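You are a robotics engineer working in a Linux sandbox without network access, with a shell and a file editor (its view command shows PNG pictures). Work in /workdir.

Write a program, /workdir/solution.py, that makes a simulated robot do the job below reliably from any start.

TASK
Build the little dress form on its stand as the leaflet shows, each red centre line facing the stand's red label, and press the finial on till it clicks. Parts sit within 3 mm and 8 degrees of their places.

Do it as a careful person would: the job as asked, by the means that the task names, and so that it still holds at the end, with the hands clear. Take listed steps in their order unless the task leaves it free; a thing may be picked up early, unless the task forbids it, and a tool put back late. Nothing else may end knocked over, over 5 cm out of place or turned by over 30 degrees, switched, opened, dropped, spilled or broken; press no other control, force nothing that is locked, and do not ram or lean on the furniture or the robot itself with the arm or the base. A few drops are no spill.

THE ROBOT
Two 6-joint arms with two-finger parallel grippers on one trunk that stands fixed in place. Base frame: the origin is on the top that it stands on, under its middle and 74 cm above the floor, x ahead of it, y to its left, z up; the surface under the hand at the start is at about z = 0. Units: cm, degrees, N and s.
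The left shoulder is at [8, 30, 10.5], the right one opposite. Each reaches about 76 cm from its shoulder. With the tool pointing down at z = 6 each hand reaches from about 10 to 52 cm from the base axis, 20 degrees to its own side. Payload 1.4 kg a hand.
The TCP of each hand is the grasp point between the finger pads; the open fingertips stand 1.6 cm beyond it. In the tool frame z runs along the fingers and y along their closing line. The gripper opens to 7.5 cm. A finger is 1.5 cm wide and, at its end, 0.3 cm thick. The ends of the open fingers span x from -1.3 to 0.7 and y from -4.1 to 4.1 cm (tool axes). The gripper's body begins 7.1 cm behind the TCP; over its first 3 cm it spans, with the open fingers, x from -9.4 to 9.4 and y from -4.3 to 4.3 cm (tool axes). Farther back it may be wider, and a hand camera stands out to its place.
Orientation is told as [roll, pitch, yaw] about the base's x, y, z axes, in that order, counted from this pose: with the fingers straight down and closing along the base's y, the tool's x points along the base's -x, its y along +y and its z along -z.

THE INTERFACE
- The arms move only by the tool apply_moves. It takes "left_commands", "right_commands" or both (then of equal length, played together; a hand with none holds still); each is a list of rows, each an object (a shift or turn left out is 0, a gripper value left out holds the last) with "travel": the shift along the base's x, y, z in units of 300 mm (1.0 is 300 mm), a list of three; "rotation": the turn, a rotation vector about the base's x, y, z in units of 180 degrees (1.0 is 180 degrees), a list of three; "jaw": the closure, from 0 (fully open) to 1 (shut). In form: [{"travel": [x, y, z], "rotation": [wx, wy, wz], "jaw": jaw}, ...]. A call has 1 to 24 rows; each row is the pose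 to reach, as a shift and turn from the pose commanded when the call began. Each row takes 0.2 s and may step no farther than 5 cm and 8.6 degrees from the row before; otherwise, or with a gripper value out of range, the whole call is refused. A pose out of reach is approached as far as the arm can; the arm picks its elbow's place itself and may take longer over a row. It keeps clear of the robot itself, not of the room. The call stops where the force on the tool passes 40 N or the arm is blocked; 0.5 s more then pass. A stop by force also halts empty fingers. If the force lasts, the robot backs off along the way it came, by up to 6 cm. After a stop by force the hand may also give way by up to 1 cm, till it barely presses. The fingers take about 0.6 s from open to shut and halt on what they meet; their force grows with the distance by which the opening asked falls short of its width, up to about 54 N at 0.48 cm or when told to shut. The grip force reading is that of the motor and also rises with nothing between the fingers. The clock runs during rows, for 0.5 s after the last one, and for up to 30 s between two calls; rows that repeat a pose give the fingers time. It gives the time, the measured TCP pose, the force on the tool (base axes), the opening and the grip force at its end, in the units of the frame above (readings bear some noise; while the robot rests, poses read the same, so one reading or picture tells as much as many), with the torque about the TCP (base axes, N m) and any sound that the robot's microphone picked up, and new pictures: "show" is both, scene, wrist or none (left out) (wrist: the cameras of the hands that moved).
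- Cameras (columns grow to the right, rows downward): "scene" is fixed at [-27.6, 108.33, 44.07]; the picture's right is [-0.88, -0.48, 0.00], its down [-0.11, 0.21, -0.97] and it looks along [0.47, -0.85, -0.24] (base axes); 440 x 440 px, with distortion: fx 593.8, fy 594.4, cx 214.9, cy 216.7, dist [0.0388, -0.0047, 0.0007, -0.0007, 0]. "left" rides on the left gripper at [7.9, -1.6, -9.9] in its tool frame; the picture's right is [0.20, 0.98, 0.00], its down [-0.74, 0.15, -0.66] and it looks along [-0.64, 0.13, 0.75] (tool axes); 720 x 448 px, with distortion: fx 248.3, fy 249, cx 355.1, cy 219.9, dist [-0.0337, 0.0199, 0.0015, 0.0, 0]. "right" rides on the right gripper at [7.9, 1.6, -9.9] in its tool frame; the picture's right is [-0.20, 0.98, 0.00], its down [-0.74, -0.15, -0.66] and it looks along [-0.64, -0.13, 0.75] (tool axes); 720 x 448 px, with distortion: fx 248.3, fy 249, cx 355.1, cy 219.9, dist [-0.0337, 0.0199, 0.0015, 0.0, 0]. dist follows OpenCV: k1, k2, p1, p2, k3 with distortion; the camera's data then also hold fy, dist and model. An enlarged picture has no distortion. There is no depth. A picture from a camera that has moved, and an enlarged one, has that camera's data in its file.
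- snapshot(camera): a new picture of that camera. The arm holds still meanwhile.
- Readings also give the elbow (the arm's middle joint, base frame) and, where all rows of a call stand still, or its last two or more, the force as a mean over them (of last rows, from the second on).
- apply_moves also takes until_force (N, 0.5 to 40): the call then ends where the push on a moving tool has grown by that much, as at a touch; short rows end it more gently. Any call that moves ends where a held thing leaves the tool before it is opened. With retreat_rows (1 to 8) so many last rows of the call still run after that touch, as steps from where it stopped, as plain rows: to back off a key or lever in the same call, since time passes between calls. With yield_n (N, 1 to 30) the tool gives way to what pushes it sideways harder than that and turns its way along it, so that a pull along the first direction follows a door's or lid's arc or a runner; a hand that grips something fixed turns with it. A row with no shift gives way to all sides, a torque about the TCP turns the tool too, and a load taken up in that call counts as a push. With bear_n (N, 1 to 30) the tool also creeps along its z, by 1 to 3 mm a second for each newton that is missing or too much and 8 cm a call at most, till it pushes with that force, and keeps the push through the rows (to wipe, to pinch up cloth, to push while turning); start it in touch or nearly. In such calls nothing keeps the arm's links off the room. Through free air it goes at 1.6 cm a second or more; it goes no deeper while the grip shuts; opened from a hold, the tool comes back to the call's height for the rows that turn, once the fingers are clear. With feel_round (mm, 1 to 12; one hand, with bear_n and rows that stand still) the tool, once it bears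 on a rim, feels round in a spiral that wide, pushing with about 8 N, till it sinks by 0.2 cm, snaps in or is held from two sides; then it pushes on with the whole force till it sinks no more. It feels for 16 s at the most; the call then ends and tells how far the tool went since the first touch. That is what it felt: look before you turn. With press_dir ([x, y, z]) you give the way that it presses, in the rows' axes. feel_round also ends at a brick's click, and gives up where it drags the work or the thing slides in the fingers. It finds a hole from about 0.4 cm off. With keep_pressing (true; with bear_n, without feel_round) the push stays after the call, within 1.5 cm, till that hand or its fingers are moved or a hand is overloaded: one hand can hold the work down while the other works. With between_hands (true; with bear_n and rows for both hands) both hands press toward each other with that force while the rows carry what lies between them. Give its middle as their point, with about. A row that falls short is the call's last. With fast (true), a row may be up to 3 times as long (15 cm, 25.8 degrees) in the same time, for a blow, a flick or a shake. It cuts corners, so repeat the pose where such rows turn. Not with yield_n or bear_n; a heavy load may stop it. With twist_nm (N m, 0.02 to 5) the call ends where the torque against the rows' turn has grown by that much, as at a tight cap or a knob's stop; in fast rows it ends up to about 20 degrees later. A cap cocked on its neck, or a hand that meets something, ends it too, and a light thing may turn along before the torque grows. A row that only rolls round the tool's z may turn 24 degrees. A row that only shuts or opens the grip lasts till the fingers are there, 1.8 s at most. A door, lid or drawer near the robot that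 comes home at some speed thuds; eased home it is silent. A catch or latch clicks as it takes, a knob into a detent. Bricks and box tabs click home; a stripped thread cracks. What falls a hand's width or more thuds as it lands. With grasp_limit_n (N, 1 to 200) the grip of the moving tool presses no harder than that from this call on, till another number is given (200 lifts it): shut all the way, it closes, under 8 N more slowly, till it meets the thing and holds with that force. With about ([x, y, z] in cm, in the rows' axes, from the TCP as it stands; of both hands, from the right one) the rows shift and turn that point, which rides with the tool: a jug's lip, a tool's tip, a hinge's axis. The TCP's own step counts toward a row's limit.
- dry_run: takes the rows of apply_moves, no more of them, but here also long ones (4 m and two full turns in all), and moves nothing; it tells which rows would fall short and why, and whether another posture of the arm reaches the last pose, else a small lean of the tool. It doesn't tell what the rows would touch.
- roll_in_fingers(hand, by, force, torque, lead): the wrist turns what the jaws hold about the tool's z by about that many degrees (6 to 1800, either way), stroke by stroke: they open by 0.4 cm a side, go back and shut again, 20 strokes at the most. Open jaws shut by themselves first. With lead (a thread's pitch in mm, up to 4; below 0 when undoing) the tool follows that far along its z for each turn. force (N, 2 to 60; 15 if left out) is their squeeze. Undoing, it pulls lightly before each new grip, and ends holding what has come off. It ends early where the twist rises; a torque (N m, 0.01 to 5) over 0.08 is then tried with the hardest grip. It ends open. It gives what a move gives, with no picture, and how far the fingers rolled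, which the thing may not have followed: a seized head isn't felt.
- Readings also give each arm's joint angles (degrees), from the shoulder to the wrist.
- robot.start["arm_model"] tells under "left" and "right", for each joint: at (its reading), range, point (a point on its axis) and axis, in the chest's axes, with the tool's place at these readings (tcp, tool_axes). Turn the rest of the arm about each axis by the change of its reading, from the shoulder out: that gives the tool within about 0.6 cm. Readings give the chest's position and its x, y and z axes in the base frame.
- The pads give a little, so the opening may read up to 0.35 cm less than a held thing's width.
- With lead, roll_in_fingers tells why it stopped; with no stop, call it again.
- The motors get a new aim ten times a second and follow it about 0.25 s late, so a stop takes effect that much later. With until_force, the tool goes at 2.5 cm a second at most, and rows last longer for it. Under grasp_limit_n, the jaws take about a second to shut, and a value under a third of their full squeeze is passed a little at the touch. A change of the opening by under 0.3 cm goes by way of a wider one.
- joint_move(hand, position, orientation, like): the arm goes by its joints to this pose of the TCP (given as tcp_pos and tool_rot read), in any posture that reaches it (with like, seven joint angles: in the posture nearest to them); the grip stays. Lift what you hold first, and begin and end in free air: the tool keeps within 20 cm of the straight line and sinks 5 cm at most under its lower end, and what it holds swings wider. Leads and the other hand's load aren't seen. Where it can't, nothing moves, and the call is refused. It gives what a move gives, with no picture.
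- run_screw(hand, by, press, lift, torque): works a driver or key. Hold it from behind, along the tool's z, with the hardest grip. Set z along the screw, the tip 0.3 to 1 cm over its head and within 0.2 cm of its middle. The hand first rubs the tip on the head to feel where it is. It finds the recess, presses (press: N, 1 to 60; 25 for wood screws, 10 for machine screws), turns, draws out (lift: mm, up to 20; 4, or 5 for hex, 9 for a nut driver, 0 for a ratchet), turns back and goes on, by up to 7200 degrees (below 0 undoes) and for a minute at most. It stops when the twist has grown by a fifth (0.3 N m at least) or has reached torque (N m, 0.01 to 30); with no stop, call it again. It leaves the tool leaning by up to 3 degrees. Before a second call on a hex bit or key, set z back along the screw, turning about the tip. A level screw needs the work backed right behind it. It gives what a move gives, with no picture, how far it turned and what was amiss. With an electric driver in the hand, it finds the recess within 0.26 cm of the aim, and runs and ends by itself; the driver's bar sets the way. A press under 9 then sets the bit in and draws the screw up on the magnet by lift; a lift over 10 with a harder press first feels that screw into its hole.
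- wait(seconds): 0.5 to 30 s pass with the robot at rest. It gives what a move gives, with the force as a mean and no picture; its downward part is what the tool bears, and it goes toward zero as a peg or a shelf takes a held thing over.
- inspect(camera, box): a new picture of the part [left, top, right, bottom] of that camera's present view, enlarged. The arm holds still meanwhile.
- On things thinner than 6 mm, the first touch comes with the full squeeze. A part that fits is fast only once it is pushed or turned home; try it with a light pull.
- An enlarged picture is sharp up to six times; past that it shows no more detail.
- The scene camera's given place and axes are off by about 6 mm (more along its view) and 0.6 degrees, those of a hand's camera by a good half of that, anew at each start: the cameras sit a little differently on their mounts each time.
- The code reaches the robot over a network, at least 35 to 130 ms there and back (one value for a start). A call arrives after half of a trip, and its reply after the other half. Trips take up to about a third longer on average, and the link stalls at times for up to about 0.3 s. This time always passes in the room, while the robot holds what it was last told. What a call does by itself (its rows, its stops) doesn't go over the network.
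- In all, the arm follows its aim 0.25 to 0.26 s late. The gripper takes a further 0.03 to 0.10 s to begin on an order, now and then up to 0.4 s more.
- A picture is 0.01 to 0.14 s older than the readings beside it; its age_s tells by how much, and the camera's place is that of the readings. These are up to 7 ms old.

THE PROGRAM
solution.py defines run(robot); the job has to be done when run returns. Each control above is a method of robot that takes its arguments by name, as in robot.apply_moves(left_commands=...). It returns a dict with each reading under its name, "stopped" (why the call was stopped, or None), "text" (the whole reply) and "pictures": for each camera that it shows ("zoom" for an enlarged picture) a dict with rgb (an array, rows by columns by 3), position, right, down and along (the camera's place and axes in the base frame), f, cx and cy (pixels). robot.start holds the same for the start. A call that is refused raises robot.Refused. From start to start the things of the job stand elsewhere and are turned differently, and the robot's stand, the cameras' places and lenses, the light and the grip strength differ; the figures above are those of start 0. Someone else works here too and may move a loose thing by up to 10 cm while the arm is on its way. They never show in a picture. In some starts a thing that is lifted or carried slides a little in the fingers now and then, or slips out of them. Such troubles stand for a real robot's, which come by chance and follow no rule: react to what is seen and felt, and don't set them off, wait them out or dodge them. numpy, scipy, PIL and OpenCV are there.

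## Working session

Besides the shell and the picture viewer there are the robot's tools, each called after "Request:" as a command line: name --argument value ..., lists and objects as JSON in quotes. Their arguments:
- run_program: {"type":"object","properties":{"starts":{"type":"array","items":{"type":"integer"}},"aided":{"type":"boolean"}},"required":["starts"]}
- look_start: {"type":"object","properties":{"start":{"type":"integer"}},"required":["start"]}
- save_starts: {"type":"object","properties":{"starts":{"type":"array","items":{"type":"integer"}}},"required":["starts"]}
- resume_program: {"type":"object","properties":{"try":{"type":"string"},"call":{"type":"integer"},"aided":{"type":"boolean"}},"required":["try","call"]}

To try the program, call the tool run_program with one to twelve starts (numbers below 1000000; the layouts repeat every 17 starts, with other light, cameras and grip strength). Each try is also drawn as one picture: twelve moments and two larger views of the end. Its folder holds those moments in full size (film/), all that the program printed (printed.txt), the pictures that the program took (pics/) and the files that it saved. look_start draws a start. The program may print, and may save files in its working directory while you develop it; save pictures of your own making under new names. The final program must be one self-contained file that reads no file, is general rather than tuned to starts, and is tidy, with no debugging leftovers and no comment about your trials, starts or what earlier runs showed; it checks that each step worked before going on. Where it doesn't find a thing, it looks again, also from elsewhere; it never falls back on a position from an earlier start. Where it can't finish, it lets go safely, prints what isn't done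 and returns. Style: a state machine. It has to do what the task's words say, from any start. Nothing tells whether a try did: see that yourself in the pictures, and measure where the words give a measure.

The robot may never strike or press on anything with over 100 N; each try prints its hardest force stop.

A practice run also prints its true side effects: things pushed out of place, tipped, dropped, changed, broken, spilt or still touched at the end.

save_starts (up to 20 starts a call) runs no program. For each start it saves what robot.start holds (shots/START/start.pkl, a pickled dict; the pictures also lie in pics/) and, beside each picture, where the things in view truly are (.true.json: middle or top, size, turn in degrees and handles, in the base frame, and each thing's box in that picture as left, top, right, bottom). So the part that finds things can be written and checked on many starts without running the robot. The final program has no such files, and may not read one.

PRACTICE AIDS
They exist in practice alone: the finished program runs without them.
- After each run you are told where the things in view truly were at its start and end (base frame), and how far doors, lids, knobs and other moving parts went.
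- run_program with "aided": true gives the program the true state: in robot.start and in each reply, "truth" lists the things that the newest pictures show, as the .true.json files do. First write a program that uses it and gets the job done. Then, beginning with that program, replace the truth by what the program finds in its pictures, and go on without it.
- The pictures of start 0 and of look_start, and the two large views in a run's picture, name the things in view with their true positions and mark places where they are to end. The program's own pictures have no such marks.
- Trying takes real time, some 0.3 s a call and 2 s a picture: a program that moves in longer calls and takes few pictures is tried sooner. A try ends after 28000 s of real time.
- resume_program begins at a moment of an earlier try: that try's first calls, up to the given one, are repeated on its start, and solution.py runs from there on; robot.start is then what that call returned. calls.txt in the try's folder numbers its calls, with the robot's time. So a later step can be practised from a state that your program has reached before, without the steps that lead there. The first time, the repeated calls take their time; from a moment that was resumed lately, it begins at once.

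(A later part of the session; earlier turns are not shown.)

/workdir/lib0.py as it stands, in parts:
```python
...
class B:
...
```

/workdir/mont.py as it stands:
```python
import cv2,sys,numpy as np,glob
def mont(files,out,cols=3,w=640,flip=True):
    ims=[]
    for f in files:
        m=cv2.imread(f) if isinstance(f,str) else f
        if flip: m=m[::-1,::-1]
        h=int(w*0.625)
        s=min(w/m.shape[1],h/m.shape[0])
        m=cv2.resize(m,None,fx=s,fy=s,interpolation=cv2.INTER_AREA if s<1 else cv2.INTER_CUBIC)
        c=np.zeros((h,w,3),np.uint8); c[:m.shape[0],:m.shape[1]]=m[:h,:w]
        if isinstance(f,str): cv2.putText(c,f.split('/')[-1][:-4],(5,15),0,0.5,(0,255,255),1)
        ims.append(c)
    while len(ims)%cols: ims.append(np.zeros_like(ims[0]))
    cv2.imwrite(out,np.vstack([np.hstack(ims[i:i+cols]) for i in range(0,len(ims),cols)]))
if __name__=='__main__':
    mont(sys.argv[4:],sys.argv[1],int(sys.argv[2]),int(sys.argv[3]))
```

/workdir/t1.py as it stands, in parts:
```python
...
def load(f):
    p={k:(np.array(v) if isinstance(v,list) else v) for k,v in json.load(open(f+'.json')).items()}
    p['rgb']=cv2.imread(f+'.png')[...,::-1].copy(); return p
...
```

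View /workdir/v/a.png

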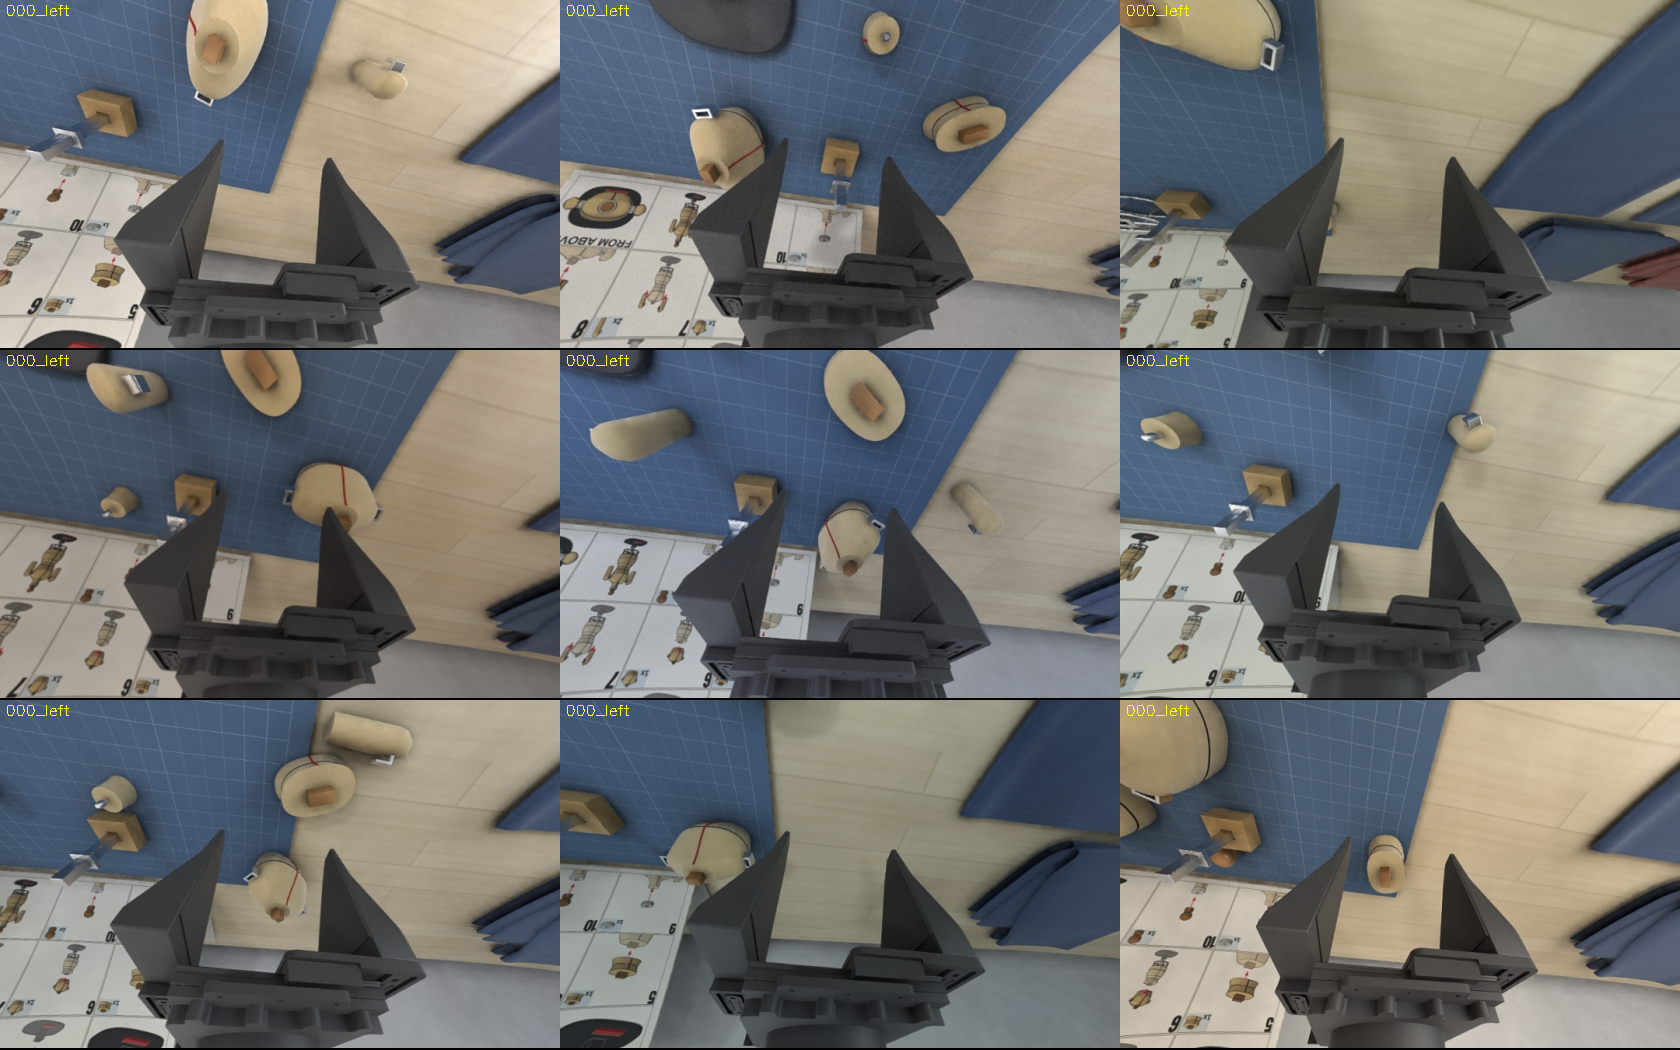

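```bash
mkdir -p /workdir/src; cd /workdir/src; cat > a_geom.py <<'E'
"""Builds the little dress form on its stand.

Lengths are in cm and angles in degrees unless a name says otherwise; a pose is a 4 x 4 matrix.
The readings of the arms are some degrees off, so every hand camera is located on the grid of the
project board, the arms are calibrated from that, and parts are measured by fitting their outlines.
"""
import itertools

import cv2
import numpy as np
from scipy import ndimage
from scipy.spatial.transform import Rotation

# ---------------------------------------------------------------- poses

EX, EY, EZ = np.eye(3)
HANDS = ('left', 'right')
SIDE = {'left': 1, 'right': -1}
OTHER = {'left': 'right', 'right': 'left'}
FINGERS_DOWN = np.diag([-1.0, 1.0, -1.0])


def spin(w):
    """Rotation matrix of a rotation vector in radians."""
    return cv2.Rodrigues(np.asarray(w, float))[0]


def spin_vector(R):
    return Rotation.from_matrix(R).as_rotvec()


def rx(a):
    return spin(np.radians(a) * EX)


def ry(a):
    return spin(np.radians(a) * EY)


def rz(a):
    return spin(np.radians(a) * EZ)


def pose(p=(0, 0, 0), R=None):
    T = np.eye(4)
    T[:3, 3] = p
    if R is not None:
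        T[:3, :3] = R
    return T


def inverse(T):
    return pose(-T[:3, :3].T @ T[:3, 3], T[:3, :3].T)


def carry(T, points):
    return np.asarray(points, float) @ T[:3, :3].T + T[:3, 3]


def shifted(T, d):
    return pose(T[:3, 3] + d, T[:3, :3])


def nudged(T, d):
    """The pose turned about its own origin by d[:3] (radians) and shifted by d[3:], in base axes."""
    return pose(T[:3, 3] + d[3:], spin(d[:3]) @ T[:3, :3])


def difference(A, B):
    """The nudge that takes pose B to pose A."""
    return np.r_[spin_vector(A[:3, :3] @ B[:3, :3].T), A[:3, 3] - B[:3, 3]]


def apart(A, B):
    """Distance and angle between two poses."""
    d = difference(A, B)
    return np.linalg.norm(d[3:]), np.degrees(np.linalg.norm(d[:3]))


def unit(v):
    return v / np.maximum(np.linalg.norm(v, axis=-1, keepdims=True), 1e-12)


def wrap(a):
    return (a + 180) % 360 - 180


def yaw_of(T):
    return np.degrees(np.arctan2(T[1, 0] - T[0, 1], T[0, 0] + T[1, 1]))


def lean_of(T):
    return np.degrees(np.arccos(np.clip(T[2, 2], -1, 1)))


def aim(heading, tilt):
    """Tool axes: closing line level, fingers swung from straight down towards the heading."""
    return rz(heading) @ ry(-tilt) @ FINGERS_DOWN


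def turn_between(a, b):
    axis = np.cross(a, b)
    return spin(unit(axis) * np.arctan2(np.linalg.norm(axis), a @ b))


# ---------------------------------------------------------------- the arms' kinematics

JOINT_LOW = np.array([-148.0, -88, 2, -88, 2, -118])
JOINT_HIGH = np.array([173.0, 118, 175, 88, 178, 118])
UPPER_ARM, FOREARM, FOREARM_KINK, WRIST, HAND, HAND_OFFSET = 26.4, 25.22, 13.76, 7.54, 16.48, 4.4
TURRET = np.array([6.0, 30.0, 10.5])


def forward(hand, q):
    """Tool pose as the motors read it, and the shoulder, elbow and two wrist points."""
    side = SIDE[hand]
    R = rz(-side * q[0])
    fore, tip = np.radians([q[1] + q[2] - FOREARM_KINK, q[1]])
    shoulder = TURRET * [1, side, 1] + 2 * R[:, 0]
    elbow = shoulder + UPPER_ARM * R @ [np.sin(tip), 0, np.cos(tip)]
    wrist = elbow + FOREARM * R @ [np.sin(fore), 0, np.cos(fore)]
    R = R @ ry(q[1] + q[2] + q[3] - 180)
    knuckle = wrist - WRIST * R[:, 2]
    R = R @ rx(side * (q[4] - 90)) @ rz(side * q[5])
    return pose(knuckle - R @ [HAND_OFFSET, 0, HAND], R @ FINGERS_DOWN), np.array([shoulder, elbow, wrist, knuckle])


def joints_for(hand, T):
    """Joint angles for one tool pose or a stack of them; NaN where the arm is too short."""
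    side = SIDE[hand]
    W = T[..., :3, 3] - HAND_OFFSET * T[..., :3, 0] - HAND * T[..., :3, 2] - TURRET * [1, side, 1]
    turn = np.arctan2(W[..., 1], W[..., 0])
    c, s = np.cos(turn)[..., None], np.sin(turn)[..., None]
    M = T[..., :3, :3] * np.diag(FINGERS_DOWN)
    out, across, up = c * M[..., 0, :] + s * M[..., 1, :], c * M[..., 1, :] - s * M[..., 0, :], M[..., 2, :]
    pitch = np.arctan2(out[..., 2], up[..., 2])
    r = np.hypot(W[..., 0], W[..., 1]) - 2 + WRIST * np.sin(pitch)
    z = W[..., 2] + WRIST * np.cos(pitch)
    cosine = (r * r + z * z - UPPER_ARM ** 2 - FOREARM ** 2) / (2 * UPPER_ARM * FOREARM)
    bend = np.arccos(np.where(np.abs(cosine) < 0.985, cosine, np.nan))
    lift = np.arctan2(r, z) - np.arctan2(FOREARM * np.sin(bend), UPPER_ARM + FOREARM * np.cos(bend))
    q = np.stack([-side * turn, lift, bend, pitch - lift - bend, -side * np.arcsin(np.clip(across[..., 2], -1, 1)),
                  side * np.arctan2(across[..., 0], across[..., 1])], -1)
    return np.degrees(q) + [0, 0, FOREARM_KINK, 180 - FOREARM_KINK, 90, 0]


def joint_room(q):
    """Degrees left to the nearest joint stop."""
    return np.nan_to_num(np.minimum(q - JOINT_LOW, JOINT_HIGH - q).min(-1), nan=-99.0)


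class ArmModel:
    """Maps motor readings to the true poses of camera and fingers; learns from located pictures."""
    SPREAD = np.r_[[2.5] * 6, [0.4] * 4, [0.5] * 3, [1.0] * 3, [0.35] * 3, [0.8, 0.8, 1.5]]
    REST = np.array([0.0, 10, 80, 65])
    NOISE = np.r_[np.radians([0.1] * 3), [0.045] * 3]

    def __init__(self, hand, mount):
        self.hand = hand
        self.mount = mount
        self.eye = mount.copy()
        self.errors = np.zeros(len(self.SPREAD))
        self.covariance = np.diag(self.SPREAD ** 2)
        self.sightings = []

    def camera(self, q, errors=None):
        e = self.errors if errors is None else errors
        bent = q + e[:6]
        bent[1:5] += e[6:10] * np.radians(q[1:5] - np.r_[self.REST[1:], 90])
        T = forward(self.hand, bent)[0] @ pose(e[16:19], spin(np.radians(e[19:22]))) @ self.mount
        foot = TURRET * [1, SIDE[self.hand], 0]
        return pose(foot + e[10:13], spin(np.radians(e[13:16]))) @ shifted(T, -foot)

    def tool(self, q):
        return self.camera(q) @ inverse(self.eye)

    def joints(self, T):
        """Motor angles that truly bring the fingers to T."""
        read = T
        for _ in range(3):
            q = joints_for(self.hand, read)
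            if np.isnan(q).any():
                return q
            read = read @ inverse(self.tool(q)) @ T
        return joints_for(self.hand, read)

    def slopes(self, q):
        T = self.camera(q)
        return np.array([difference(self.camera(q, self.errors + step), T)
                         for step in np.eye(len(self.errors)) * 1e-3]).T / 1e-3

    def doubt(self, q):
        """Covariance of the predicted camera pose."""
        J = self.slopes(q)
        return J @ self.covariance @ J.T + np.diag(self.NOISE ** 2)

    def learn(self, q, T, covariance):
        weight = np.linalg.inv(covariance + np.diag(self.NOISE ** 2))
        self.sightings.append([q, T, weight, self.slopes(q)])
        early = len(self.sightings) < 8
        for _ in range(2 if early else 1):
            H = np.diag(self.SPREAD ** -2.0)
            g = -H @ self.errors
            for sighting in self.sightings:
                if early:
                    sighting[3] = self.slopes(sighting[0])
                at, seen, W, J = sighting
                r = difference(seen, self.camera(at))
                W = W if early else W / max(1, r @ W @ r / 15)
                H += J.T @ W @ J
                g += J.T @ W @ r
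            self.covariance = np.linalg.inv(H)
            self.errors = self.errors + self.covariance @ g

E
cat > b_view.py <<'E'

# ---------------------------------------------------------------- pictures and the board's grid

BOARD_TOP = 0.6
BOARD_HALF = np.array([19.0, 34.0])
GRID = 2.0


class Lens:
    """One picture with its projection."""

    def __init__(self, picture):
        self.rgb = picture['rgb']
        self.f = np.array([picture['f'], picture.get('fy', picture['f'])])
        self.centre = np.array([picture['cx'], picture['cy']])
        self.distortion = picture.get('dist')
        self.size = np.array(self.rgb.shape[1::-1])
        self.blurred = {}

    def pixels(self, C):
        xy = C[..., :2] / np.maximum(C[..., 2:], 1e-3)
        if self.distortion is not None:
            k1, k2, p1, p2, k3 = self.distortion
            x, y = xy[..., 0], xy[..., 1]
            r2 = np.minimum(x * x + y * y, 3.5)
            g = 1 + r2 * (k1 + r2 * (k2 + r2 * k3))
            xy = xy * g[..., None] + np.stack([2 * p1 * x * y + p2 * (r2 + 2 * np.minimum(x * x, 4)),
                                               p1 * (r2 + 2 * np.minimum(y * y, 4)) + 2 * p2 * x * y], -1)
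        return xy * self.f + self.centre

    def rays(self, uv):
        C = np.c_[(uv - self.centre) / self.f, np.ones(len(uv))]
        if self.distortion is not None:
            for _ in range(7):
                C[:, :2] += 0.85 * (uv - self.pixels(C)) / self.f
        return C

    def shows(self, uv, border=2):
        return ((uv >= border) & (uv <= self.size - 1 - border)).all(-1)

    def tones(self, sigma):
        """The smoothed logarithm of the colours."""
        if sigma not in self.blurred:
            if len(self.blurred) > 2:
                self.blurred.clear()
            self.blurred[sigma] = np.log(cv2.GaussianBlur(self.rgb.astype('f4'), (0, 0), sigma) + 12)
        return self.blurred[sigma]


def stated_pose(picture):
    u, _, v = np.linalg.svd(np.c_[picture['right'], picture['down'], picture['along']])
    return pose(picture['position'], u @ v)


def sample(image, uv):
    flat = uv.reshape(-1, 1, 2).astype('f4')
    pieces = [cv2.remap(image, flat[i:i + 30000], None, cv2.INTER_LINEAR, borderMode=cv2.BORDER_REPLICATE)
              for i in range(0, len(flat), 30000)]
    return np.concatenate(pieces or [np.zeros(0)]).reshape(uv.shape[:-1] + image.shape[2:])


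def blueness(lens):
    tones = lens.tones(1.0)
    return tones[..., 2] - tones[..., 0]


def crest_points(lens, strength, angle, where):
    """Rays through the crest of a response, and normals of the planes that hold its lines."""
    y, x = np.nonzero(where)
    uv = np.c_[x, y].astype(float)
    n = np.c_[np.cos(angle[y, x]), np.sin(angle[y, x])]
    middle, before, after = strength[y, x], sample(strength, uv - n), sample(strength, uv + n)
    crest = (middle >= before) & (middle > after)
    offset = np.clip(0.5 * (before - after) / np.minimum(before + after - 2 * middle, -1e-9), -0.6, 0.6)
    uv, n = (uv + n * offset[:, None])[crest], n[crest]
    C = lens.rays(uv)
    return C, unit(np.cross(C, lens.rays(uv + n[:, ::-1] * [-1, 1])))


def board_marks(lens):
    """Points on the grid's lines and on the border of the blue."""
    blue = cv2.erode((blueness(lens) > 0.2).astype('u1'), np.ones((7, 7), 'u1'))
    inside = blue > 0
    if inside.sum() < 500:
        return None
    rgb = lens.rgb.astype('f4')
    grey = cv2.GaussianBlur(np.log(rgb[..., 0] + rgb[..., 1] + 10), (0, 0), 1.0)
    xx, yy, xy = (cv2.Sobel(grey, cv2.CV_32F, *order) / 4 for order in ((2, 0), (0, 2), (1, 1)))
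    spread = np.hypot((xx - yy) / 2, xy)
    ridge = spread - (xx + yy) / 2
    weight = np.maximum(ridge, 0) * inside
    a, b, m = (cv2.GaussianBlur(part * weight, (0, 0), 2.5) for part in ((yy - xx) / 2, -xy, spread))
    least = max(0.004, 3 * np.median(np.abs(xx + yy)[inside]))
    lines = crest_points(lens, ridge, np.arctan2(b, a) / 2, inside & (ridge > least) & (np.hypot(a, b) > 0.6 * m))
    red = cv2.GaussianBlur(rgb[..., 0], (0, 0), 0.9)
    gx, gy = cv2.Sobel(red, cv2.CV_32F, 1, 0) / 8, cv2.Sobel(red, cv2.CV_32F, 0, 1) / 8
    angle = np.arctan2(cv2.GaussianBlur(2 * gx * gy, (0, 0), 2), cv2.GaussianBlur(gx * gx - gy * gy, (0, 0), 2)) / 2
    steep = np.hypot(gx, gy)
    border = (cv2.dilate(blue, np.ones((11, 11), 'u1')) > 0) & ~inside & (steep > 5)
    return lines, crest_points(lens, steep, angle, border)


def ground_points(C, T, z=BOARD_TOP):
    D = C @ T[:3, :3].T
    return T[:3, 3] + D * ((z - T[2, 3]) / np.minimum(D[:, 2], -1e-3))[:, None]


class GridFit:
    """Locates a camera on the board's grid; poses here are in the board's own frame."""
    CORNER = GRID - BOARD_HALF

    def __init__(self, lens, marks, guess, slack):
        (C, N), self.border = marks
        keep = (np.abs(ground_points(C, guess)[:, :2]) < BOARD_HALF + slack).all(1)
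        along = np.abs(N @ guess[:3, :3].T)[:, :2]
        keep &= along.min(1) < 0.25
        self.C, self.axis = C[keep], along[keep].argmax(1)
        self.rows = np.arange(len(self.C))
        self.f = lens.f[0]
        self.guess = guess

    def misses(self, T):
        """Pixels from each mark to the nearest grid line, and their slopes."""
        corner = self.CORNER[self.axis]
        line = corner + GRID * np.round((ground_points(self.C, T)[self.rows, self.axis] - corner) / GRID)
        to_line = np.zeros((len(line), 3))
        to_line[self.rows, self.axis] = line - T[self.axis, 3]
        to_line[:, 2] = BOARD_TOP - T[2, 3]
        direction = np.eye(3)[1 - self.axis]
        M, D = np.cross(to_line, direction), self.C @ T[:3, :3].T
        scale = self.f / np.linalg.norm((M @ T[:3, :3])[:, :2], axis=1)
        return (M * D).sum(1) * scale, np.c_[np.cross(D, M), np.cross(D, direction)] * scale[:, None]

    def refine(self, T, widths=(2.5, 2, 1.5, 1, 1, 0.7, 0.5, 0.5, 0.5)):
        for width in widths:
            e, J = self.misses(T)
            w = 1 / (1 + (e / width) ** 2) ** 2
            H = (J.T * w) @ J + np.diag([10, 10, 10, 0.1, 0.1, 0.1])
            T = nudged(T, -np.linalg.solve(H, (J.T * w) @ e))
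        return T, np.linalg.inv(H), np.mean(np.abs(e) < 0.6)

    def search(self, turn, rise, count=4):
        """Poses near the guess under which the marks fall into step with the grid."""
        thin = slice(None, None, max(1, len(self.C) // 500))
        C, axis = self.C[thin], self.axis[thin]
        heights = self.guess[2, 3] - BOARD_TOP + np.arange(-rise, rise + 0.01, 0.2)
        angles = np.radians(np.arange(-turn, turn + 0.01, 1.0))
        found = []
        for w in itertools.product(angles, repeat=3):
            if np.linalg.norm(w) > np.radians(turn) + 1e-6:
                continue
            R = spin(w) @ self.guess[:3, :3]
            D = C @ R.T
            slope = (D[np.arange(len(D)), axis] / np.maximum(-D[:, 2], 0.01)).astype('f4')
            phase = (2 * np.pi / GRID * heights).astype('f4')[:, None] * slope
            groups = np.c_[axis == 0, axis == 1].astype('f4')
            sums = np.cos(phase) @ groups + 1j * (np.sin(phase) @ groups)
            best = np.abs(sums).sum(1).argmax()
            xy = self.CORNER - np.angle(sums[best]) * GRID / (2 * np.pi)
            found.append((np.abs(sums[best]).sum(), pose([*xy, heights[best] + BOARD_TOP], R)))
        return [T for _, T in sorted(found, key=lambda item: -item[0])[:count]]

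    def pick_square(self, T, doubt):
        """Settles by how many squares the pose is off, from the board's border and the guess."""
        T = shifted(T, np.r_[GRID * np.round((self.guess[:2, 3] - T[:2, 3]) / GRID), 0])
        rays, normals = self.border
        edge, marks = ground_points(rays, T), ground_points(self.C, T)[np.abs(self.misses(T)[0]) < 0.6]
        steps = GRID * np.arange(-2, 3)
        for a in (0, 1):
            on_line = edge[np.abs(normals @ T[1 - a, :3]) < 0.06, a]
            votes = [(np.abs(np.abs(on_line + s) - BOARD_HALF[a]) < 0.7).sum()
                     - (np.abs(marks[:, a] + s) > BOARD_HALF[a] - GRID + 0.3).sum()
                     - 6 * (T[a, 3] + s - self.guess[a, 3]) ** 2 / doubt[3 + a, 3 + a] for s in steps]
            T[a, 3] += steps[np.argmax(votes)]
        return T


def locate_on_board(lens, guess, doubt, board):
    """The camera's true pose and its covariance, or None where the grid doesn't show well enough."""
    marks = board_marks(lens)
    if marks is None:
        return None
    axes = np.kron(np.eye(2), board[:3, :3])
    doubt = axes.T @ doubt @ axes
    turn = np.degrees(np.sqrt(np.diag(doubt)[:3].max()))
    grid = GridFit(lens, marks, inverse(board) @ guess, 1 + 2 * turn)
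    if len(grid.C) < 200 or min((grid.axis == 0).sum(), (grid.axis == 1).sum()) < 40:
        return None
    T, covariance, share = grid.refine(grid.guess)
    if share < 0.8:
        starts = grid.search(int(np.clip(np.ceil(2.5 * turn), 2, 8)), np.clip(2 * turn, 0.6, 2.4))
        T, covariance, share = max((grid.refine(start) for start in starts), key=lambda fit: fit[2])
    if share < 0.8:
        return None
    T = grid.pick_square(T, doubt)
    covariance = covariance * 0.6
    off = difference(T, grid.guess)
    if off @ np.linalg.solve(doubt + covariance, off) > 400:
        return None
    return board @ T, axes @ covariance @ axes.T

E
cd ..; cat > dev.py <<'E'
import glob,pickle,time,sys,os
for _f in sorted(glob.glob('/workdir/src/[a-y]_*.py')): exec(compile(open(_f).read(),_f,'exec'))
np.set_printoptions(precision=2,suppress=True,linewidth=200)
def read_pose(rd,h): return pose(rd[h+'_tcp_pos'],Rotation.from_euler('xyz',rd[h+'_tool_rot'],degrees=True).as_matrix()@FINGERS_DOWN)
E
cat > t5.py <<'E'
from dev import *
L=pickle.load(open('runs/006_start11/log.pkl','rb'))
board=pose([35.6,8,0])
for h in HANDS:
    A=None
    for l in L:
        if l['h']!=h or l['tag']!='rand': continue
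        T=read_pose(l['rd'],h); q=joints_for(h,T)
        if A is None: A=ArmModel(h,inverse(T)@stated_pose(l['pic'])); print(A.mount, forward(h,q)[0]-T)
        t=time.time(); g=A.camera(q); D=A.doubt(q); r=locate_on_board(Lens(l['pic']),g,D,board)
        if r is None: print('none'); continue
        d=difference(r[0],g); A.learn(q,*r); print(h,np.degrees(d[:3]),d[3:]*10,'%.1f'%(d@np.linalg.solve(D+r[1],d)),'%.2fs'%(time.time()-t))
    print(A.errors)
E
python3 t5.py | awk 'NR<22 || NR>38 && NR<58'
```

```text
[[ 0.2  -0.74 -0.64  7.87]
 [ 0.98  0.15  0.13 -1.64]
 [-0.   -0.66  0.75 -9.93]
 [ 0.    0.    0.    1.  ]] [[ 0.  0.  0. -0.]
 [ 0. -0.  0.  0.]
 [ 0.  0. -0. -0.]
 [ 0.  0.  0.  0.]]
left [-1.54  1.35 -0.88] [-3.34  2.97  0.69] 0.9 0.09s
left [0.49 0.39 0.14] [-0.32 -4.02 -2.19] 2.1 0.05s
left [-0.03 -0.17 -0.18] [-0.11 -2.67  0.51] 8.4 0.06s
left [ 0.15  0.25 -0.07] [-0.19 -0.86  1.1 ] 4.0 0.05s
left [-0.07 -0.08 -0.21] [ 0.36 -0.01 -0.3 ] 4.2 0.06s
left [0.11 0.14 0.01] [ 1.29 -0.21  0.5 ] 2.0 0.07s
left [-0.12 -0.22 -0.1 ] [ 0.78  0.35 -1.54] 7.1 0.10s
left [0.06 0.01 0.17] [ 0.42 -0.09  0.57] 2.9 0.06s
left [ 0.11 -0.08 -0.05] [ 0.29 -0.32  0.44] 2.5 0.04s
left [-0.11  0.04 -0.05] [-0.52  1.07  0.14] 3.9 0.04s
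left [ 0.01 -0.1  -0.08] [-0.37 -0.03 -0.29] 1.9 0.04s
left [0.04 0.08 0.2 ] [ 1.02  0.91 -0.53] 9.6 0.04s
left [ 0.03 -0.01 -0.04] [-0.07 -0.64 -0.33] 1.9 0.04s
left [-0.07  0.01 -0.16] [ 0.02  0.09 -0.26] 2.9 0.05s
[[-0.2  -0.74 -0.64  7.93]
 [ 0.98 -0.15 -0.13  1.7 ]
 [-0.   -0.66  0.75 -9.99]
 [ 0.    0.    0.    1.  ]] [[-0.  0. -0. -0.]
 [ 0.  0. -0. -0.]
 [ 0.  0.  0.  0.]
 [ 0.  0.  0.  0.]]
right [-0.13 -1.75  3.25] [ 1.14 -6.51  2.09] 1.6 0.04s
right [-1.74 -0.26  0.04] [-0.21  0.2  -7.23] 3.5 0.05s
right [ 0.54 -0.19  0.34] [-1.62  1.04 -0.91] 9.7 0.05s
right [-0.17 -0.06 -0.06] [ 0.26  1.09 -0.21] 1.5 0.06s
right [ 0.07 -0.23 -0.15] [-0.78 -1.6  -1.03] 5.8 0.06s
right [ 0.04  0.05 -0.09] [0.42 0.78 0.46] 2.2 0.07s
right [-0.01  0.09  0.05] [0.1  0.54 0.01] 1.1 0.07s
right [0.02 0.04 0.1 ] [-0.63  0.27  0.27] 2.8 0.04s
right [0.08 0.05 0.07] [ 0.38 -0.29 -0.1 ] 1.5 0.04s
right [ 0.13 -0.06 -0.01] [ 0.34 -1.26 -0.86] 8.0 0.03s
right [ 0.18 -0.05 -0.2 ] [ 0.07 -1.77 -0.14] 12.1 0.04s
right [-0.06 -0.1  -0.12] [-0.13 -0.46  0.44] 2.9 0.03s
```

```bash
cd /workdir; cat > xlib.py <<'E'
import pickle
np.set_printoptions(precision=2,suppress=True,linewidth=200)
def read_pose(rd,h): return pose(rd[h+'_tcp_pos'],Rotation.from_euler('xyz',rd[h+'_tool_rot'],degrees=True).as_matrix()@FINGERS_DOWN)
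class X:
    def __init__(s,robot):
        s.r=robot; s.last=dict(robot.start); s.log=[]; s.T=robot.start['truth']
        s.A={h:ArmModel(h,inverse(read_pose(s.last,h))@stated_pose(robot.start['pictures'][h])) for h in HANDS}
        s.board=pose(list(s.thing('board')['centre'][:2])+[0])
    def thing(s,n,i=0): return [t for t in s.T if n in t['name']][i]
    def q(s,h): return joints_for(h,read_pose(s.last,h))
    def upd(s,r):
        s.last.update({k:v for k,v in r.items() if k!='pictures'})
        if r.get('stopped'): print('STOP',r['stopped'])
        return r
    def rows(s,h,W,**k):
        for c in range(0,len(W)-1,24):
            rows=[dict(travel=list(difference(T,W[c])[3:]/30),rotation=list(difference(T,W[c])[:3]/np.pi)) for T in W[c+1:c+25]]
            r=s.upd(s.r.apply_moves(**{h+'_commands':rows},**k))
        return r
    def jgo(s,h,q1,**k):
        q0=s.q(h); n=1
        while True:
            W=[forward(h,q0+(q1-q0)*i/n)[0] for i in range(n+1)]
            if all(apart(a,b)[0]<4.5 and apart(a,b)[1]<8 for a,b in zip(W,W[1:])): break
            n+=1
        return s.rows(h,W,**k)
    def go(s,h,T,it=1,**k):
        q=s.A[h].joints(T); assert joint_room(q)>0,(T,q)
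        for _ in range(it): r=s.jgo(h,q,**k)
        return r
    def line(s,h,T,step=1.0,**k):
        A=read_pose(s.last,h); B=forward(h,s.A[h].joints(T))[0]; d=difference(B,A); n=int(max(np.linalg.norm(d[3:])/step,np.degrees(np.linalg.norm(d[:3]))/7))+1
        return s.rows(h,[nudged(A,d*i/n) for i in range(n+1)],**k)
    def jaw(s,h,j,**k): return s.upd(s.r.apply_moves(**{h+'_commands':[dict(jaw=j)]*2},**k))
    def tool(s,h): return s.A[h].tool(s.q(h))
    def snap(s,h,tag=''):
        r=s.r.snapshot(camera=h); pic=r['pictures'][h]; q=s.q(h); A=s.A[h]; lens=Lens(pic)
        f=locate_on_board(lens,A.camera(q),A.doubt(q),s.board)
        if f: A.learn(q,*f)
        s.cur=dict(h=h,tag=tag,pic=pic,T=f[0] if f else A.camera(q),cov=f[1] if f else None,q={k:s.q(k) for k in HANDS},gap={k:s.last[k+'_finger_gap'] for k in HANDS},zooms=[],truth=r.get('truth'),tools={k:s.tool(k) for k in HANDS})
        s.log.append(s.cur); return s.cur
    def zoom(s,P,size,tag=''):
        c=s.cur; C=carry(inverse(c['T']),P); lens=Lens(c['pic']); u,v=lens.pixels(C)
        hh=max(38,size/C[2]*lens.f[0]/2*np.linalg.norm(C)/C[2]); hh=min(hh,220); w=hh*1.6
        u=np.clip(u,w,720-w); v=np.clip(v,hh,448-hh)
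        r=s.r.inspect(camera=c['h'],box=[int(u-w),int(v-hh),int(u+w),int(v+hh)])
        c['zooms'].append((tag,r['pictures']['zoom']))
    def viewpose(s,h,P,heading,tilt,dist,up=27):
        R=aim(heading,tilt); E=s.A[h].eye; d=R@E[:3,:3]@[0,-np.sin(np.radians(up)),np.cos(np.radians(up))]
        return pose(np.array(P)-d*dist-R@E[:3,3],R)
    def ok(s,h,T,zmin=13):
        q=joints_for(h,T)
        if joint_room(q)<6: return False
        q0=s.q(h)
        for t in np.linspace(0,1,12)[1:]:
            F,pts=forward(h,q0+(q-q0)*t)
            for p in (F[:3,3],carry(F,[8,0,-10]),carry(F,[-8,0,-8]),pts[2]-[0,0,4],pts[3]-[0,0,3]):
                if p[2]<zmin or (p[2]<31 and p[0]>50+0.5*p[2]): return False
                if np.hypot(p[0],p[1])<9: return False
        return True
    def park(s,h): s.go(h,pose([25,SIDE[h]*47,22],aim(0,25)))
    def calib(s,h):
        sg=SIDE[h]; y=s.board[1,3]
        for p,hd,t in (([32,y+sg*14,17],-sg*20,12),([27,y+sg*10,24],-sg*60,28),([36,y+sg*12,15],-sg*110,10),([28,y+sg*8,18],sg*10,20)):
            T=pose(p,aim(hd,t))
            if joint_room(joints_for(h,T))>2: s.go(h,T); s.snap(h,'cal')
    def dump(s): pickle.dump(s.log,open('log.pkl','wb'))
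E
cat > mk.sh <<'E'
#!/bin/bash
cat src/a_*.py src/b_*.py xlib.py $1 > solution.py
E
cat > e2.py <<'E'
def run(robot):
    x=X(robot)
    try: body(x)
    finally: x.dump()
def body(x):
    rng=np.random.default_rng(0)
    for h in HANDS: x.park(h)
    for h in HANDS:
        x.calib(h)
        for t in x.T:
            if t['size'][0]>20: continue
            P=np.array(t['centre']); n=0
            if 'stand' in t['name'] or 'pole' in t['name'] or True:
                for heading,tilt in [(a,b) for a,b in zip(range(-150,181,30),[5,38,15,45,25,5,45,15,38,5,25,10])][::SIDE[h]]:
                    for dist in range(14,32,2):
                        T=x.viewpose(h,P,heading,tilt,dist)
                        if x.ok(h,T) and SIDE[h]*T[1,3]>-22: break
                    else: continue
                    x.go(h,T); x.snap(h,t['name']); x.zoom(P,np.linalg.norm(t['size'])*1.05,t['name']); n+=1
                    if 'bust' in t['name']:
                        for sg in (-1,1): x.zoom(P+rz(t['yaw'])@[sg*4.7,0,1.2],3,'loop')
            print(h,t['name'],n)
        x.park(h)
    # the gripper, seen by the other hand
    for h in HANDS:
        o=OTHER[h]; sg=SIDE[h]
        for hd,tl in ((0,0),(-sg*90,0),(-sg*45,40)):
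            x.go(h,pose([30,sg*14,14.5 if tl==0 else 18],aim(hd,tl)))
            x.go(o,pose([30,-sg*8,22],aim(sg*85,50))); x.snap(o,'gripper'); x.zoom(x.tool(h)[:3,3]+[0,0,4],20,'gripper')
        for j in (0,.5,1,0):
            x.jaw(h,j); x.snap(h,'fingers')
        x.park(o); x.park(h)
E
./mk.sh e2.py
```

```text
(no output)
```

Request:
run_program --starts '[3]' --aided true

```text
start 3: the program crashed; ended at 115 s after 132 calls; force stops 0; side effects: none; picture: runs/007_start3/film.png
truly, at the start (base frame, cm): square form pole middle [45.6, 21.0, 5.4], turned -90.0 degrees; skirt cage middle [18.7, 39.1, 2.1], turned 54.0 degrees; hip section middle [49.1, -18.9, 4.0], turned 121.0 degrees; waist section middle [32.0, 26.5, 2.8], turned -129.0 degrees; bust section middle [40.6, 35.7, 4.8], turned -89.0 degrees; neck section middle [48.8, 11.7, 2.5], turned 19.0 degrees; form arm middle [27.0, -29.8, 3.6], turned 24.0 degrees; form arm middle [35.4, 17.4, 4.2], turned -65.0 degrees; neck plate middle [41.1, -2.2, 1.0], turned -103.0 degrees; wooden finial middle [39.0, -8.3, 2.1], turned 45.0 degrees; blue project board middle [35.6, 8.0, 1.4], turned -90.0 degrees; small form stand middle [31.6, 8.0, 2.6], turned -90.0 degrees; dress form leaflet middle [65.4, 8.0, 13.3], turned -90.0 degrees
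truly, at the end (base frame, cm): square form pole middle [45.6, 21.0, 5.4], turned -90.0 degrees; skirt cage middle [18.7, 39.1, 2.1], turned 54.0 degrees; hip section middle [49.1, -18.9, 4.0], turned 121.0 degrees; waist section middle [32.0, 26.5, 2.8], turned -129.0 degrees; bust section middle [40.6, 35.7, 4.8], turned -89.0 degrees; neck section middle [48.8, 11.7, 2.5], turned 19.0 degrees; form arm middle [27.0, -29.8, 3.6], turned 24.0 degrees; form arm middle [35.4, 17.4, 4.2], turned -65.0 degrees; neck plate middle [41.1, -2.2, 1.0], turned -103.0 degrees; wooden finial middle [39.0, -8.3, 2.1], turned 45.0 degrees; blue project board middle [35.6, 8.0, 1.4], turned -90.0 degrees; small form stand middle [31.6, 8.0, 2.6], turned -90.0 degrees; dress form leaflet middle [65.4, 8.0, 13.3], turned -90.0 degrees
left square form pole 4
left skirt cage 2
left hip section 1
left waist section 6
left bust section 4
left neck section 3
left form arm 1
left form arm 6
left neck plate 2
left wooden finial 2
left small form stand 4
  r = _umath_linalg.det(a, signature=signature)
Traceback (most recent call last):
  File "solution.py", line 485, in run
    try: body(x)
         ~~~~^^^
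  File "solution.py", line 501, in body
    x.go(h,T); x.snap(h,t['name']); x.zoom(P,np.linalg.norm(t['size'])*1.05,t['name']); n+=1
               ~~~~~~^^^^^^^^^^^^^
  File "solution.py", line 453, in snap
    f=locate_on_board(lens,A.camera(q),A.doubt(q),s.board)
                                       ~~~~~~~^^^
  File "solution.py", line 194, in doubt
    J = self.slopes(q)
  File "solution.py", line 189, in slopes
    return np.array([difference(self.camera(q, self.errors + step), T)
                     ~~~~~~~~~~^^^^^^^^^^^^^^^^^^^^^^^^^^^^^^^^^^^^^^^
  File "solution.py", line 71, in difference
    return np.r_[spin_vector(A[:3, :3] @ B[:3, :3].T), A[:3, 3] - B[:3, 3]]
                 ~~~~~~~~~~~^^^^^^^^^^^^^^^^^^^^^^^^^
  File "solution.py", line 29, in spin_vector
    return Rotation.from_matrix(R).as_rotvec()
           ~~~~~~~~~~~~~~~~~~~~^^^
  File "scipy/spatial/transform/_rotation.pyx", line 1159, in scipy.spatial.transform._rotation.Rotation.from_matrix
numpy.linalg.LinAlgError: SVD did not converge
```

```bash
cd /workdir; python3 - <<'E'
s=open('src/a_geom.py').read()
s=s.replace("def joints_for(hand, T):","def joints_for(hand, T, stretch=0.96):")
s=s.replace("np.where(np.abs(cosine) < 0.985, cosine, np.nan)","np.where(np.abs(cosine) < stretch, np.clip(cosine, -1, 1), np.nan)")
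open('src/a_geom.py','w').write(s)
s=open('xlib.py').read()
s=s.replace("return joints_for(h,read_pose(s.last,h))","return joints_for(h,read_pose(s.last,h),9)")
open('xlib.py','w').write(s)
E
cat > t6.py <<'E'
from dev import *
from mont import mont
L=pickle.load(open('runs/007_start3/log.pkl','rb'))
Z=[(i,t,z) for i,l in enumerate(L) for t,z in l['zooms']]
print([(i,t[:9],L[i]['cov'] is not None) for i,t,z in Z])
pick=lambda n,k:[z['rgb'][...,::-1] for i,t,z in Z if n in t][k]
mont([pick('pole',0),pick('pole',2),pick('cage',0),pick('neck s',0),pick('neck s',1),pick('arm',1),pick('arm',3),pick('arm',5),pick('loop',0),pick('loop',3),pick('plate',0),pick('finial',1)],'v/a.png',3,600)
E
python3 t6.py
```

```text
[(4, 'square fo', True), (5, 'square fo', True), (6, 'square fo', True), (7, 'square fo', True), (8, 'skirt cag', True), (9, 'skirt cag', True), (10, 'hip secti', True), (11, 'waist sec', True), (12, 'waist sec', True), (13, 'waist sec', True), (14, 'waist sec', True), (15, 'waist sec', True), (16, 'waist sec', True), (17, 'bust sect', True), (17, 'loop', True), (17, 'loop', True), (18, 'bust sect', True), (18, 'loop', True), (18, 'loop', True), (19, 'bust sect', True), (19, 'loop', True), (19, 'loop', True), (20, 'bust sect', True), (20, 'loop', True), (20, 'loop', True), (21, 'neck sect', True), (22, 'neck sect', True), (23, 'neck sect', True), (24, 'form arm', True), (25, 'form arm', True), (26, 'form arm', True), (27, 'form arm', True), (28, 'form arm', True), (29, 'form arm', True), (30, 'form arm', True), (31, 'neck plat', True), (32, 'neck plat', True), (33, 'wooden fi', True), (34, 'wooden fi', True), (35, 'small for', True), (36, 'small for', True), (37, 'small for', True), (38, 'small for', True)]
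```

View /workdir/v/a.png

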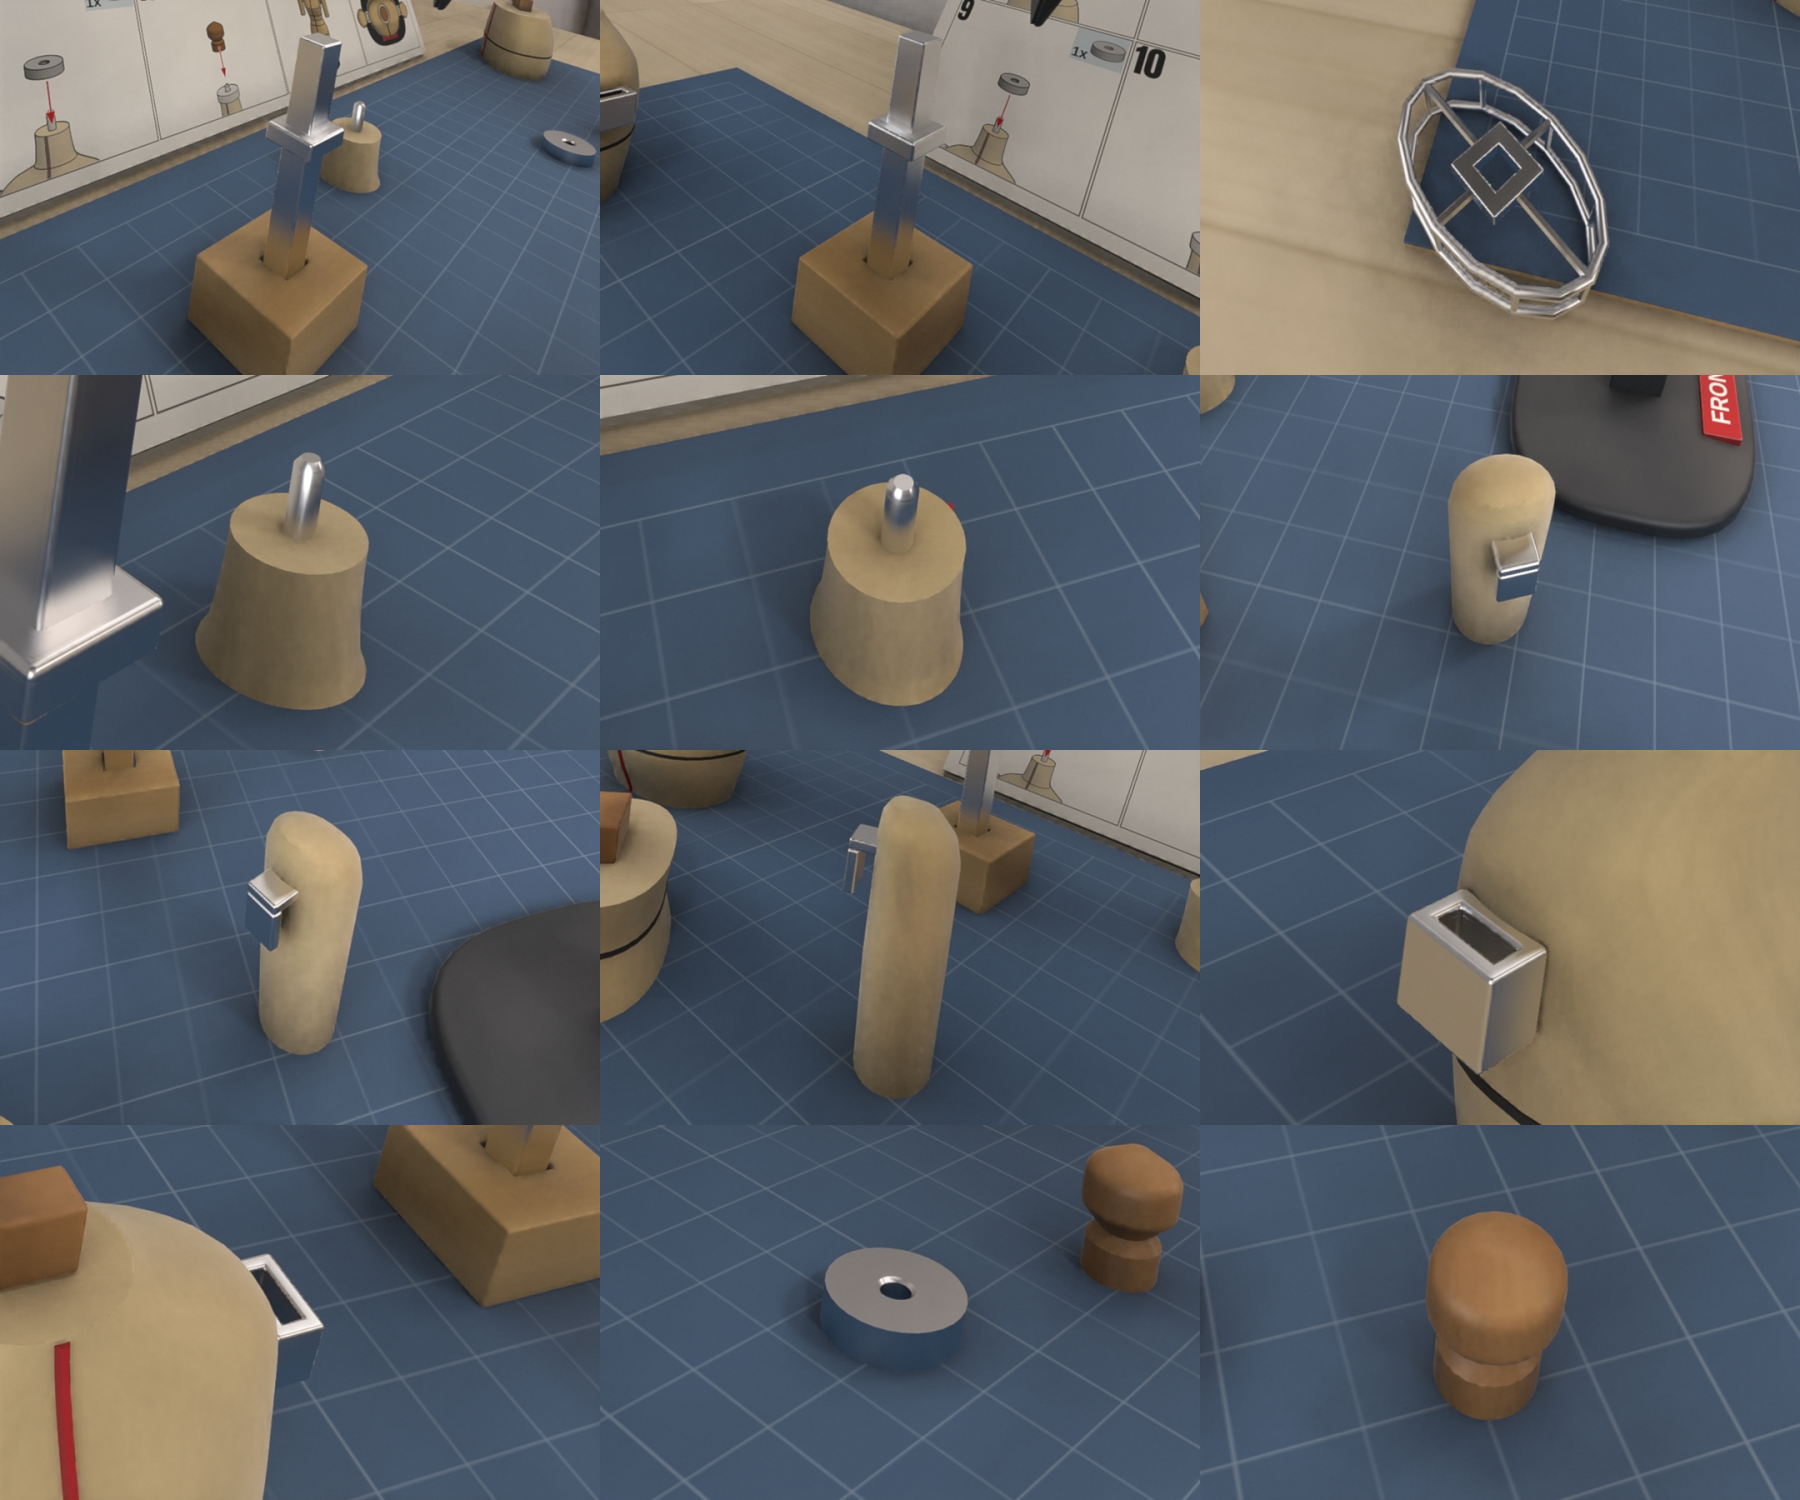

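```bash
cd /workdir; python3 - <<'E'
s=open('e2.py').read()
s=s.replace("            if t['size'][0]>20: continue\n","            if t['size'][0]>20 or h=='left': continue\n")
open('e2.py','w').write(s)
E
./mk.sh e2.py
```

```text
(no output)
```

Request:
run_program --starts '[10]' --aided true

```text
start 10: the program ran to its end; ended at 143 s after 145 calls; force stops 0; side effects: none; picture: runs/008_start10/film.png
truly, at the start (base frame, cm): square form pole middle [45.6, 11.0, 5.4], turned -90.0 degrees; skirt cage middle [25.1, -14.2, 2.1], turned -45.0 degrees; hip section middle [20.9, -1.7, 4.0], turned -172.0 degrees; waist section middle [37.9, 33.0, 2.7], turned -76.0 degrees; bust section middle [50.2, 31.1, 4.8], turned -131.0 degrees; neck section middle [41.0, 12.6, 2.5], turned -26.0 degrees; form arm middle [22.3, -23.9, 4.2], turned 112.0 degrees; form arm middle [33.8, 36.9, 1.3], turned 177.0 degrees; neck plate middle [40.4, -9.7, 1.0], turned -152.0 degrees; wooden finial middle [42.2, -1.2, 2.1], turned -160.0 degrees; blue project board middle [35.6, -2.0, 1.4], turned -90.0 degrees; small form stand middle [31.6, -2.0, 2.6], turned -90.0 degrees; dress form leaflet middle [65.4, -2.0, 13.3], turned -90.0 degrees
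truly, at the end (base frame, cm): square form pole middle [45.6, 11.0, 5.4], turned -90.0 degrees; skirt cage middle [25.1, -14.2, 2.1], turned -45.0 degrees; hip section middle [20.9, -1.7, 4.0], turned -172.0 degrees; waist section middle [37.9, 33.0, 2.7], turned -76.0 degrees; bust section middle [50.2, 31.1, 4.8], turned -131.0 degrees; neck section middle [41.0, 12.6, 2.5], turned -26.0 degrees; form arm middle [22.3, -23.9, 4.2], turned 112.0 degrees; form arm middle [33.8, 36.9, 1.3], turned 177.0 degrees; neck plate middle [40.4, -9.7, 1.0], turned -152.0 degrees; wooden finial middle [42.2, -1.2, 2.1], turned -160.0 degrees
right square form pole 1
right skirt cage 6
right hip section 5
right waist section 0
right bust section 0
right neck section 2
right form arm 4
right form arm 0
right neck plate 4
right wooden finial 2
right small form stand 3
```

```bash
cd /workdir; cat > t7.py <<'E'
from dev import *
from mont import mont
L=pickle.load(open('runs/008_start10/log.pkl','rb'))
ims=[]
for l in L:
    if l['tag']!='gripper': continue
    z=l['zooms'][0][1]; lens=Lens(z); G=l['tools'][OTHER[l['h']]]; im=z['rgb'][...,::-1].copy()
    M=inverse(l['T'])@G
    def line(a,b,c):
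        u=lens.pixels(carry(M,[a,b])); cv2.line(im,tuple(u[0].astype(int)),tuple(u[1].astype(int)),c,1,cv2.LINE_AA)
    line([0,0,0],[2,0,0],(0,0,255)); line([0,0,0],[0,3.75,0],(0,255,0)); line([0,0,0],[0,0,1.6],(255,0,0)); line([0,0,0],[7.9,-1.6*SIDE[OTHER[l['h']]],-9.9],(255,255,0))
    ims.append(im); print(l['cov'] is not None, inverse(M)[:3,3])
mont(ims,'v/a.png',2,720)
E
python3 t7.py
```

```text
True [  2.45 -34.69  -7.53]
True [-34.5   -2.87  -8.23]
True [-19.91 -26.    11.1 ]
True [ 2.71 34.93 -8.07]
True [-34.22   3.19  -7.87]
True [-20.58  26.21  10.95]
```

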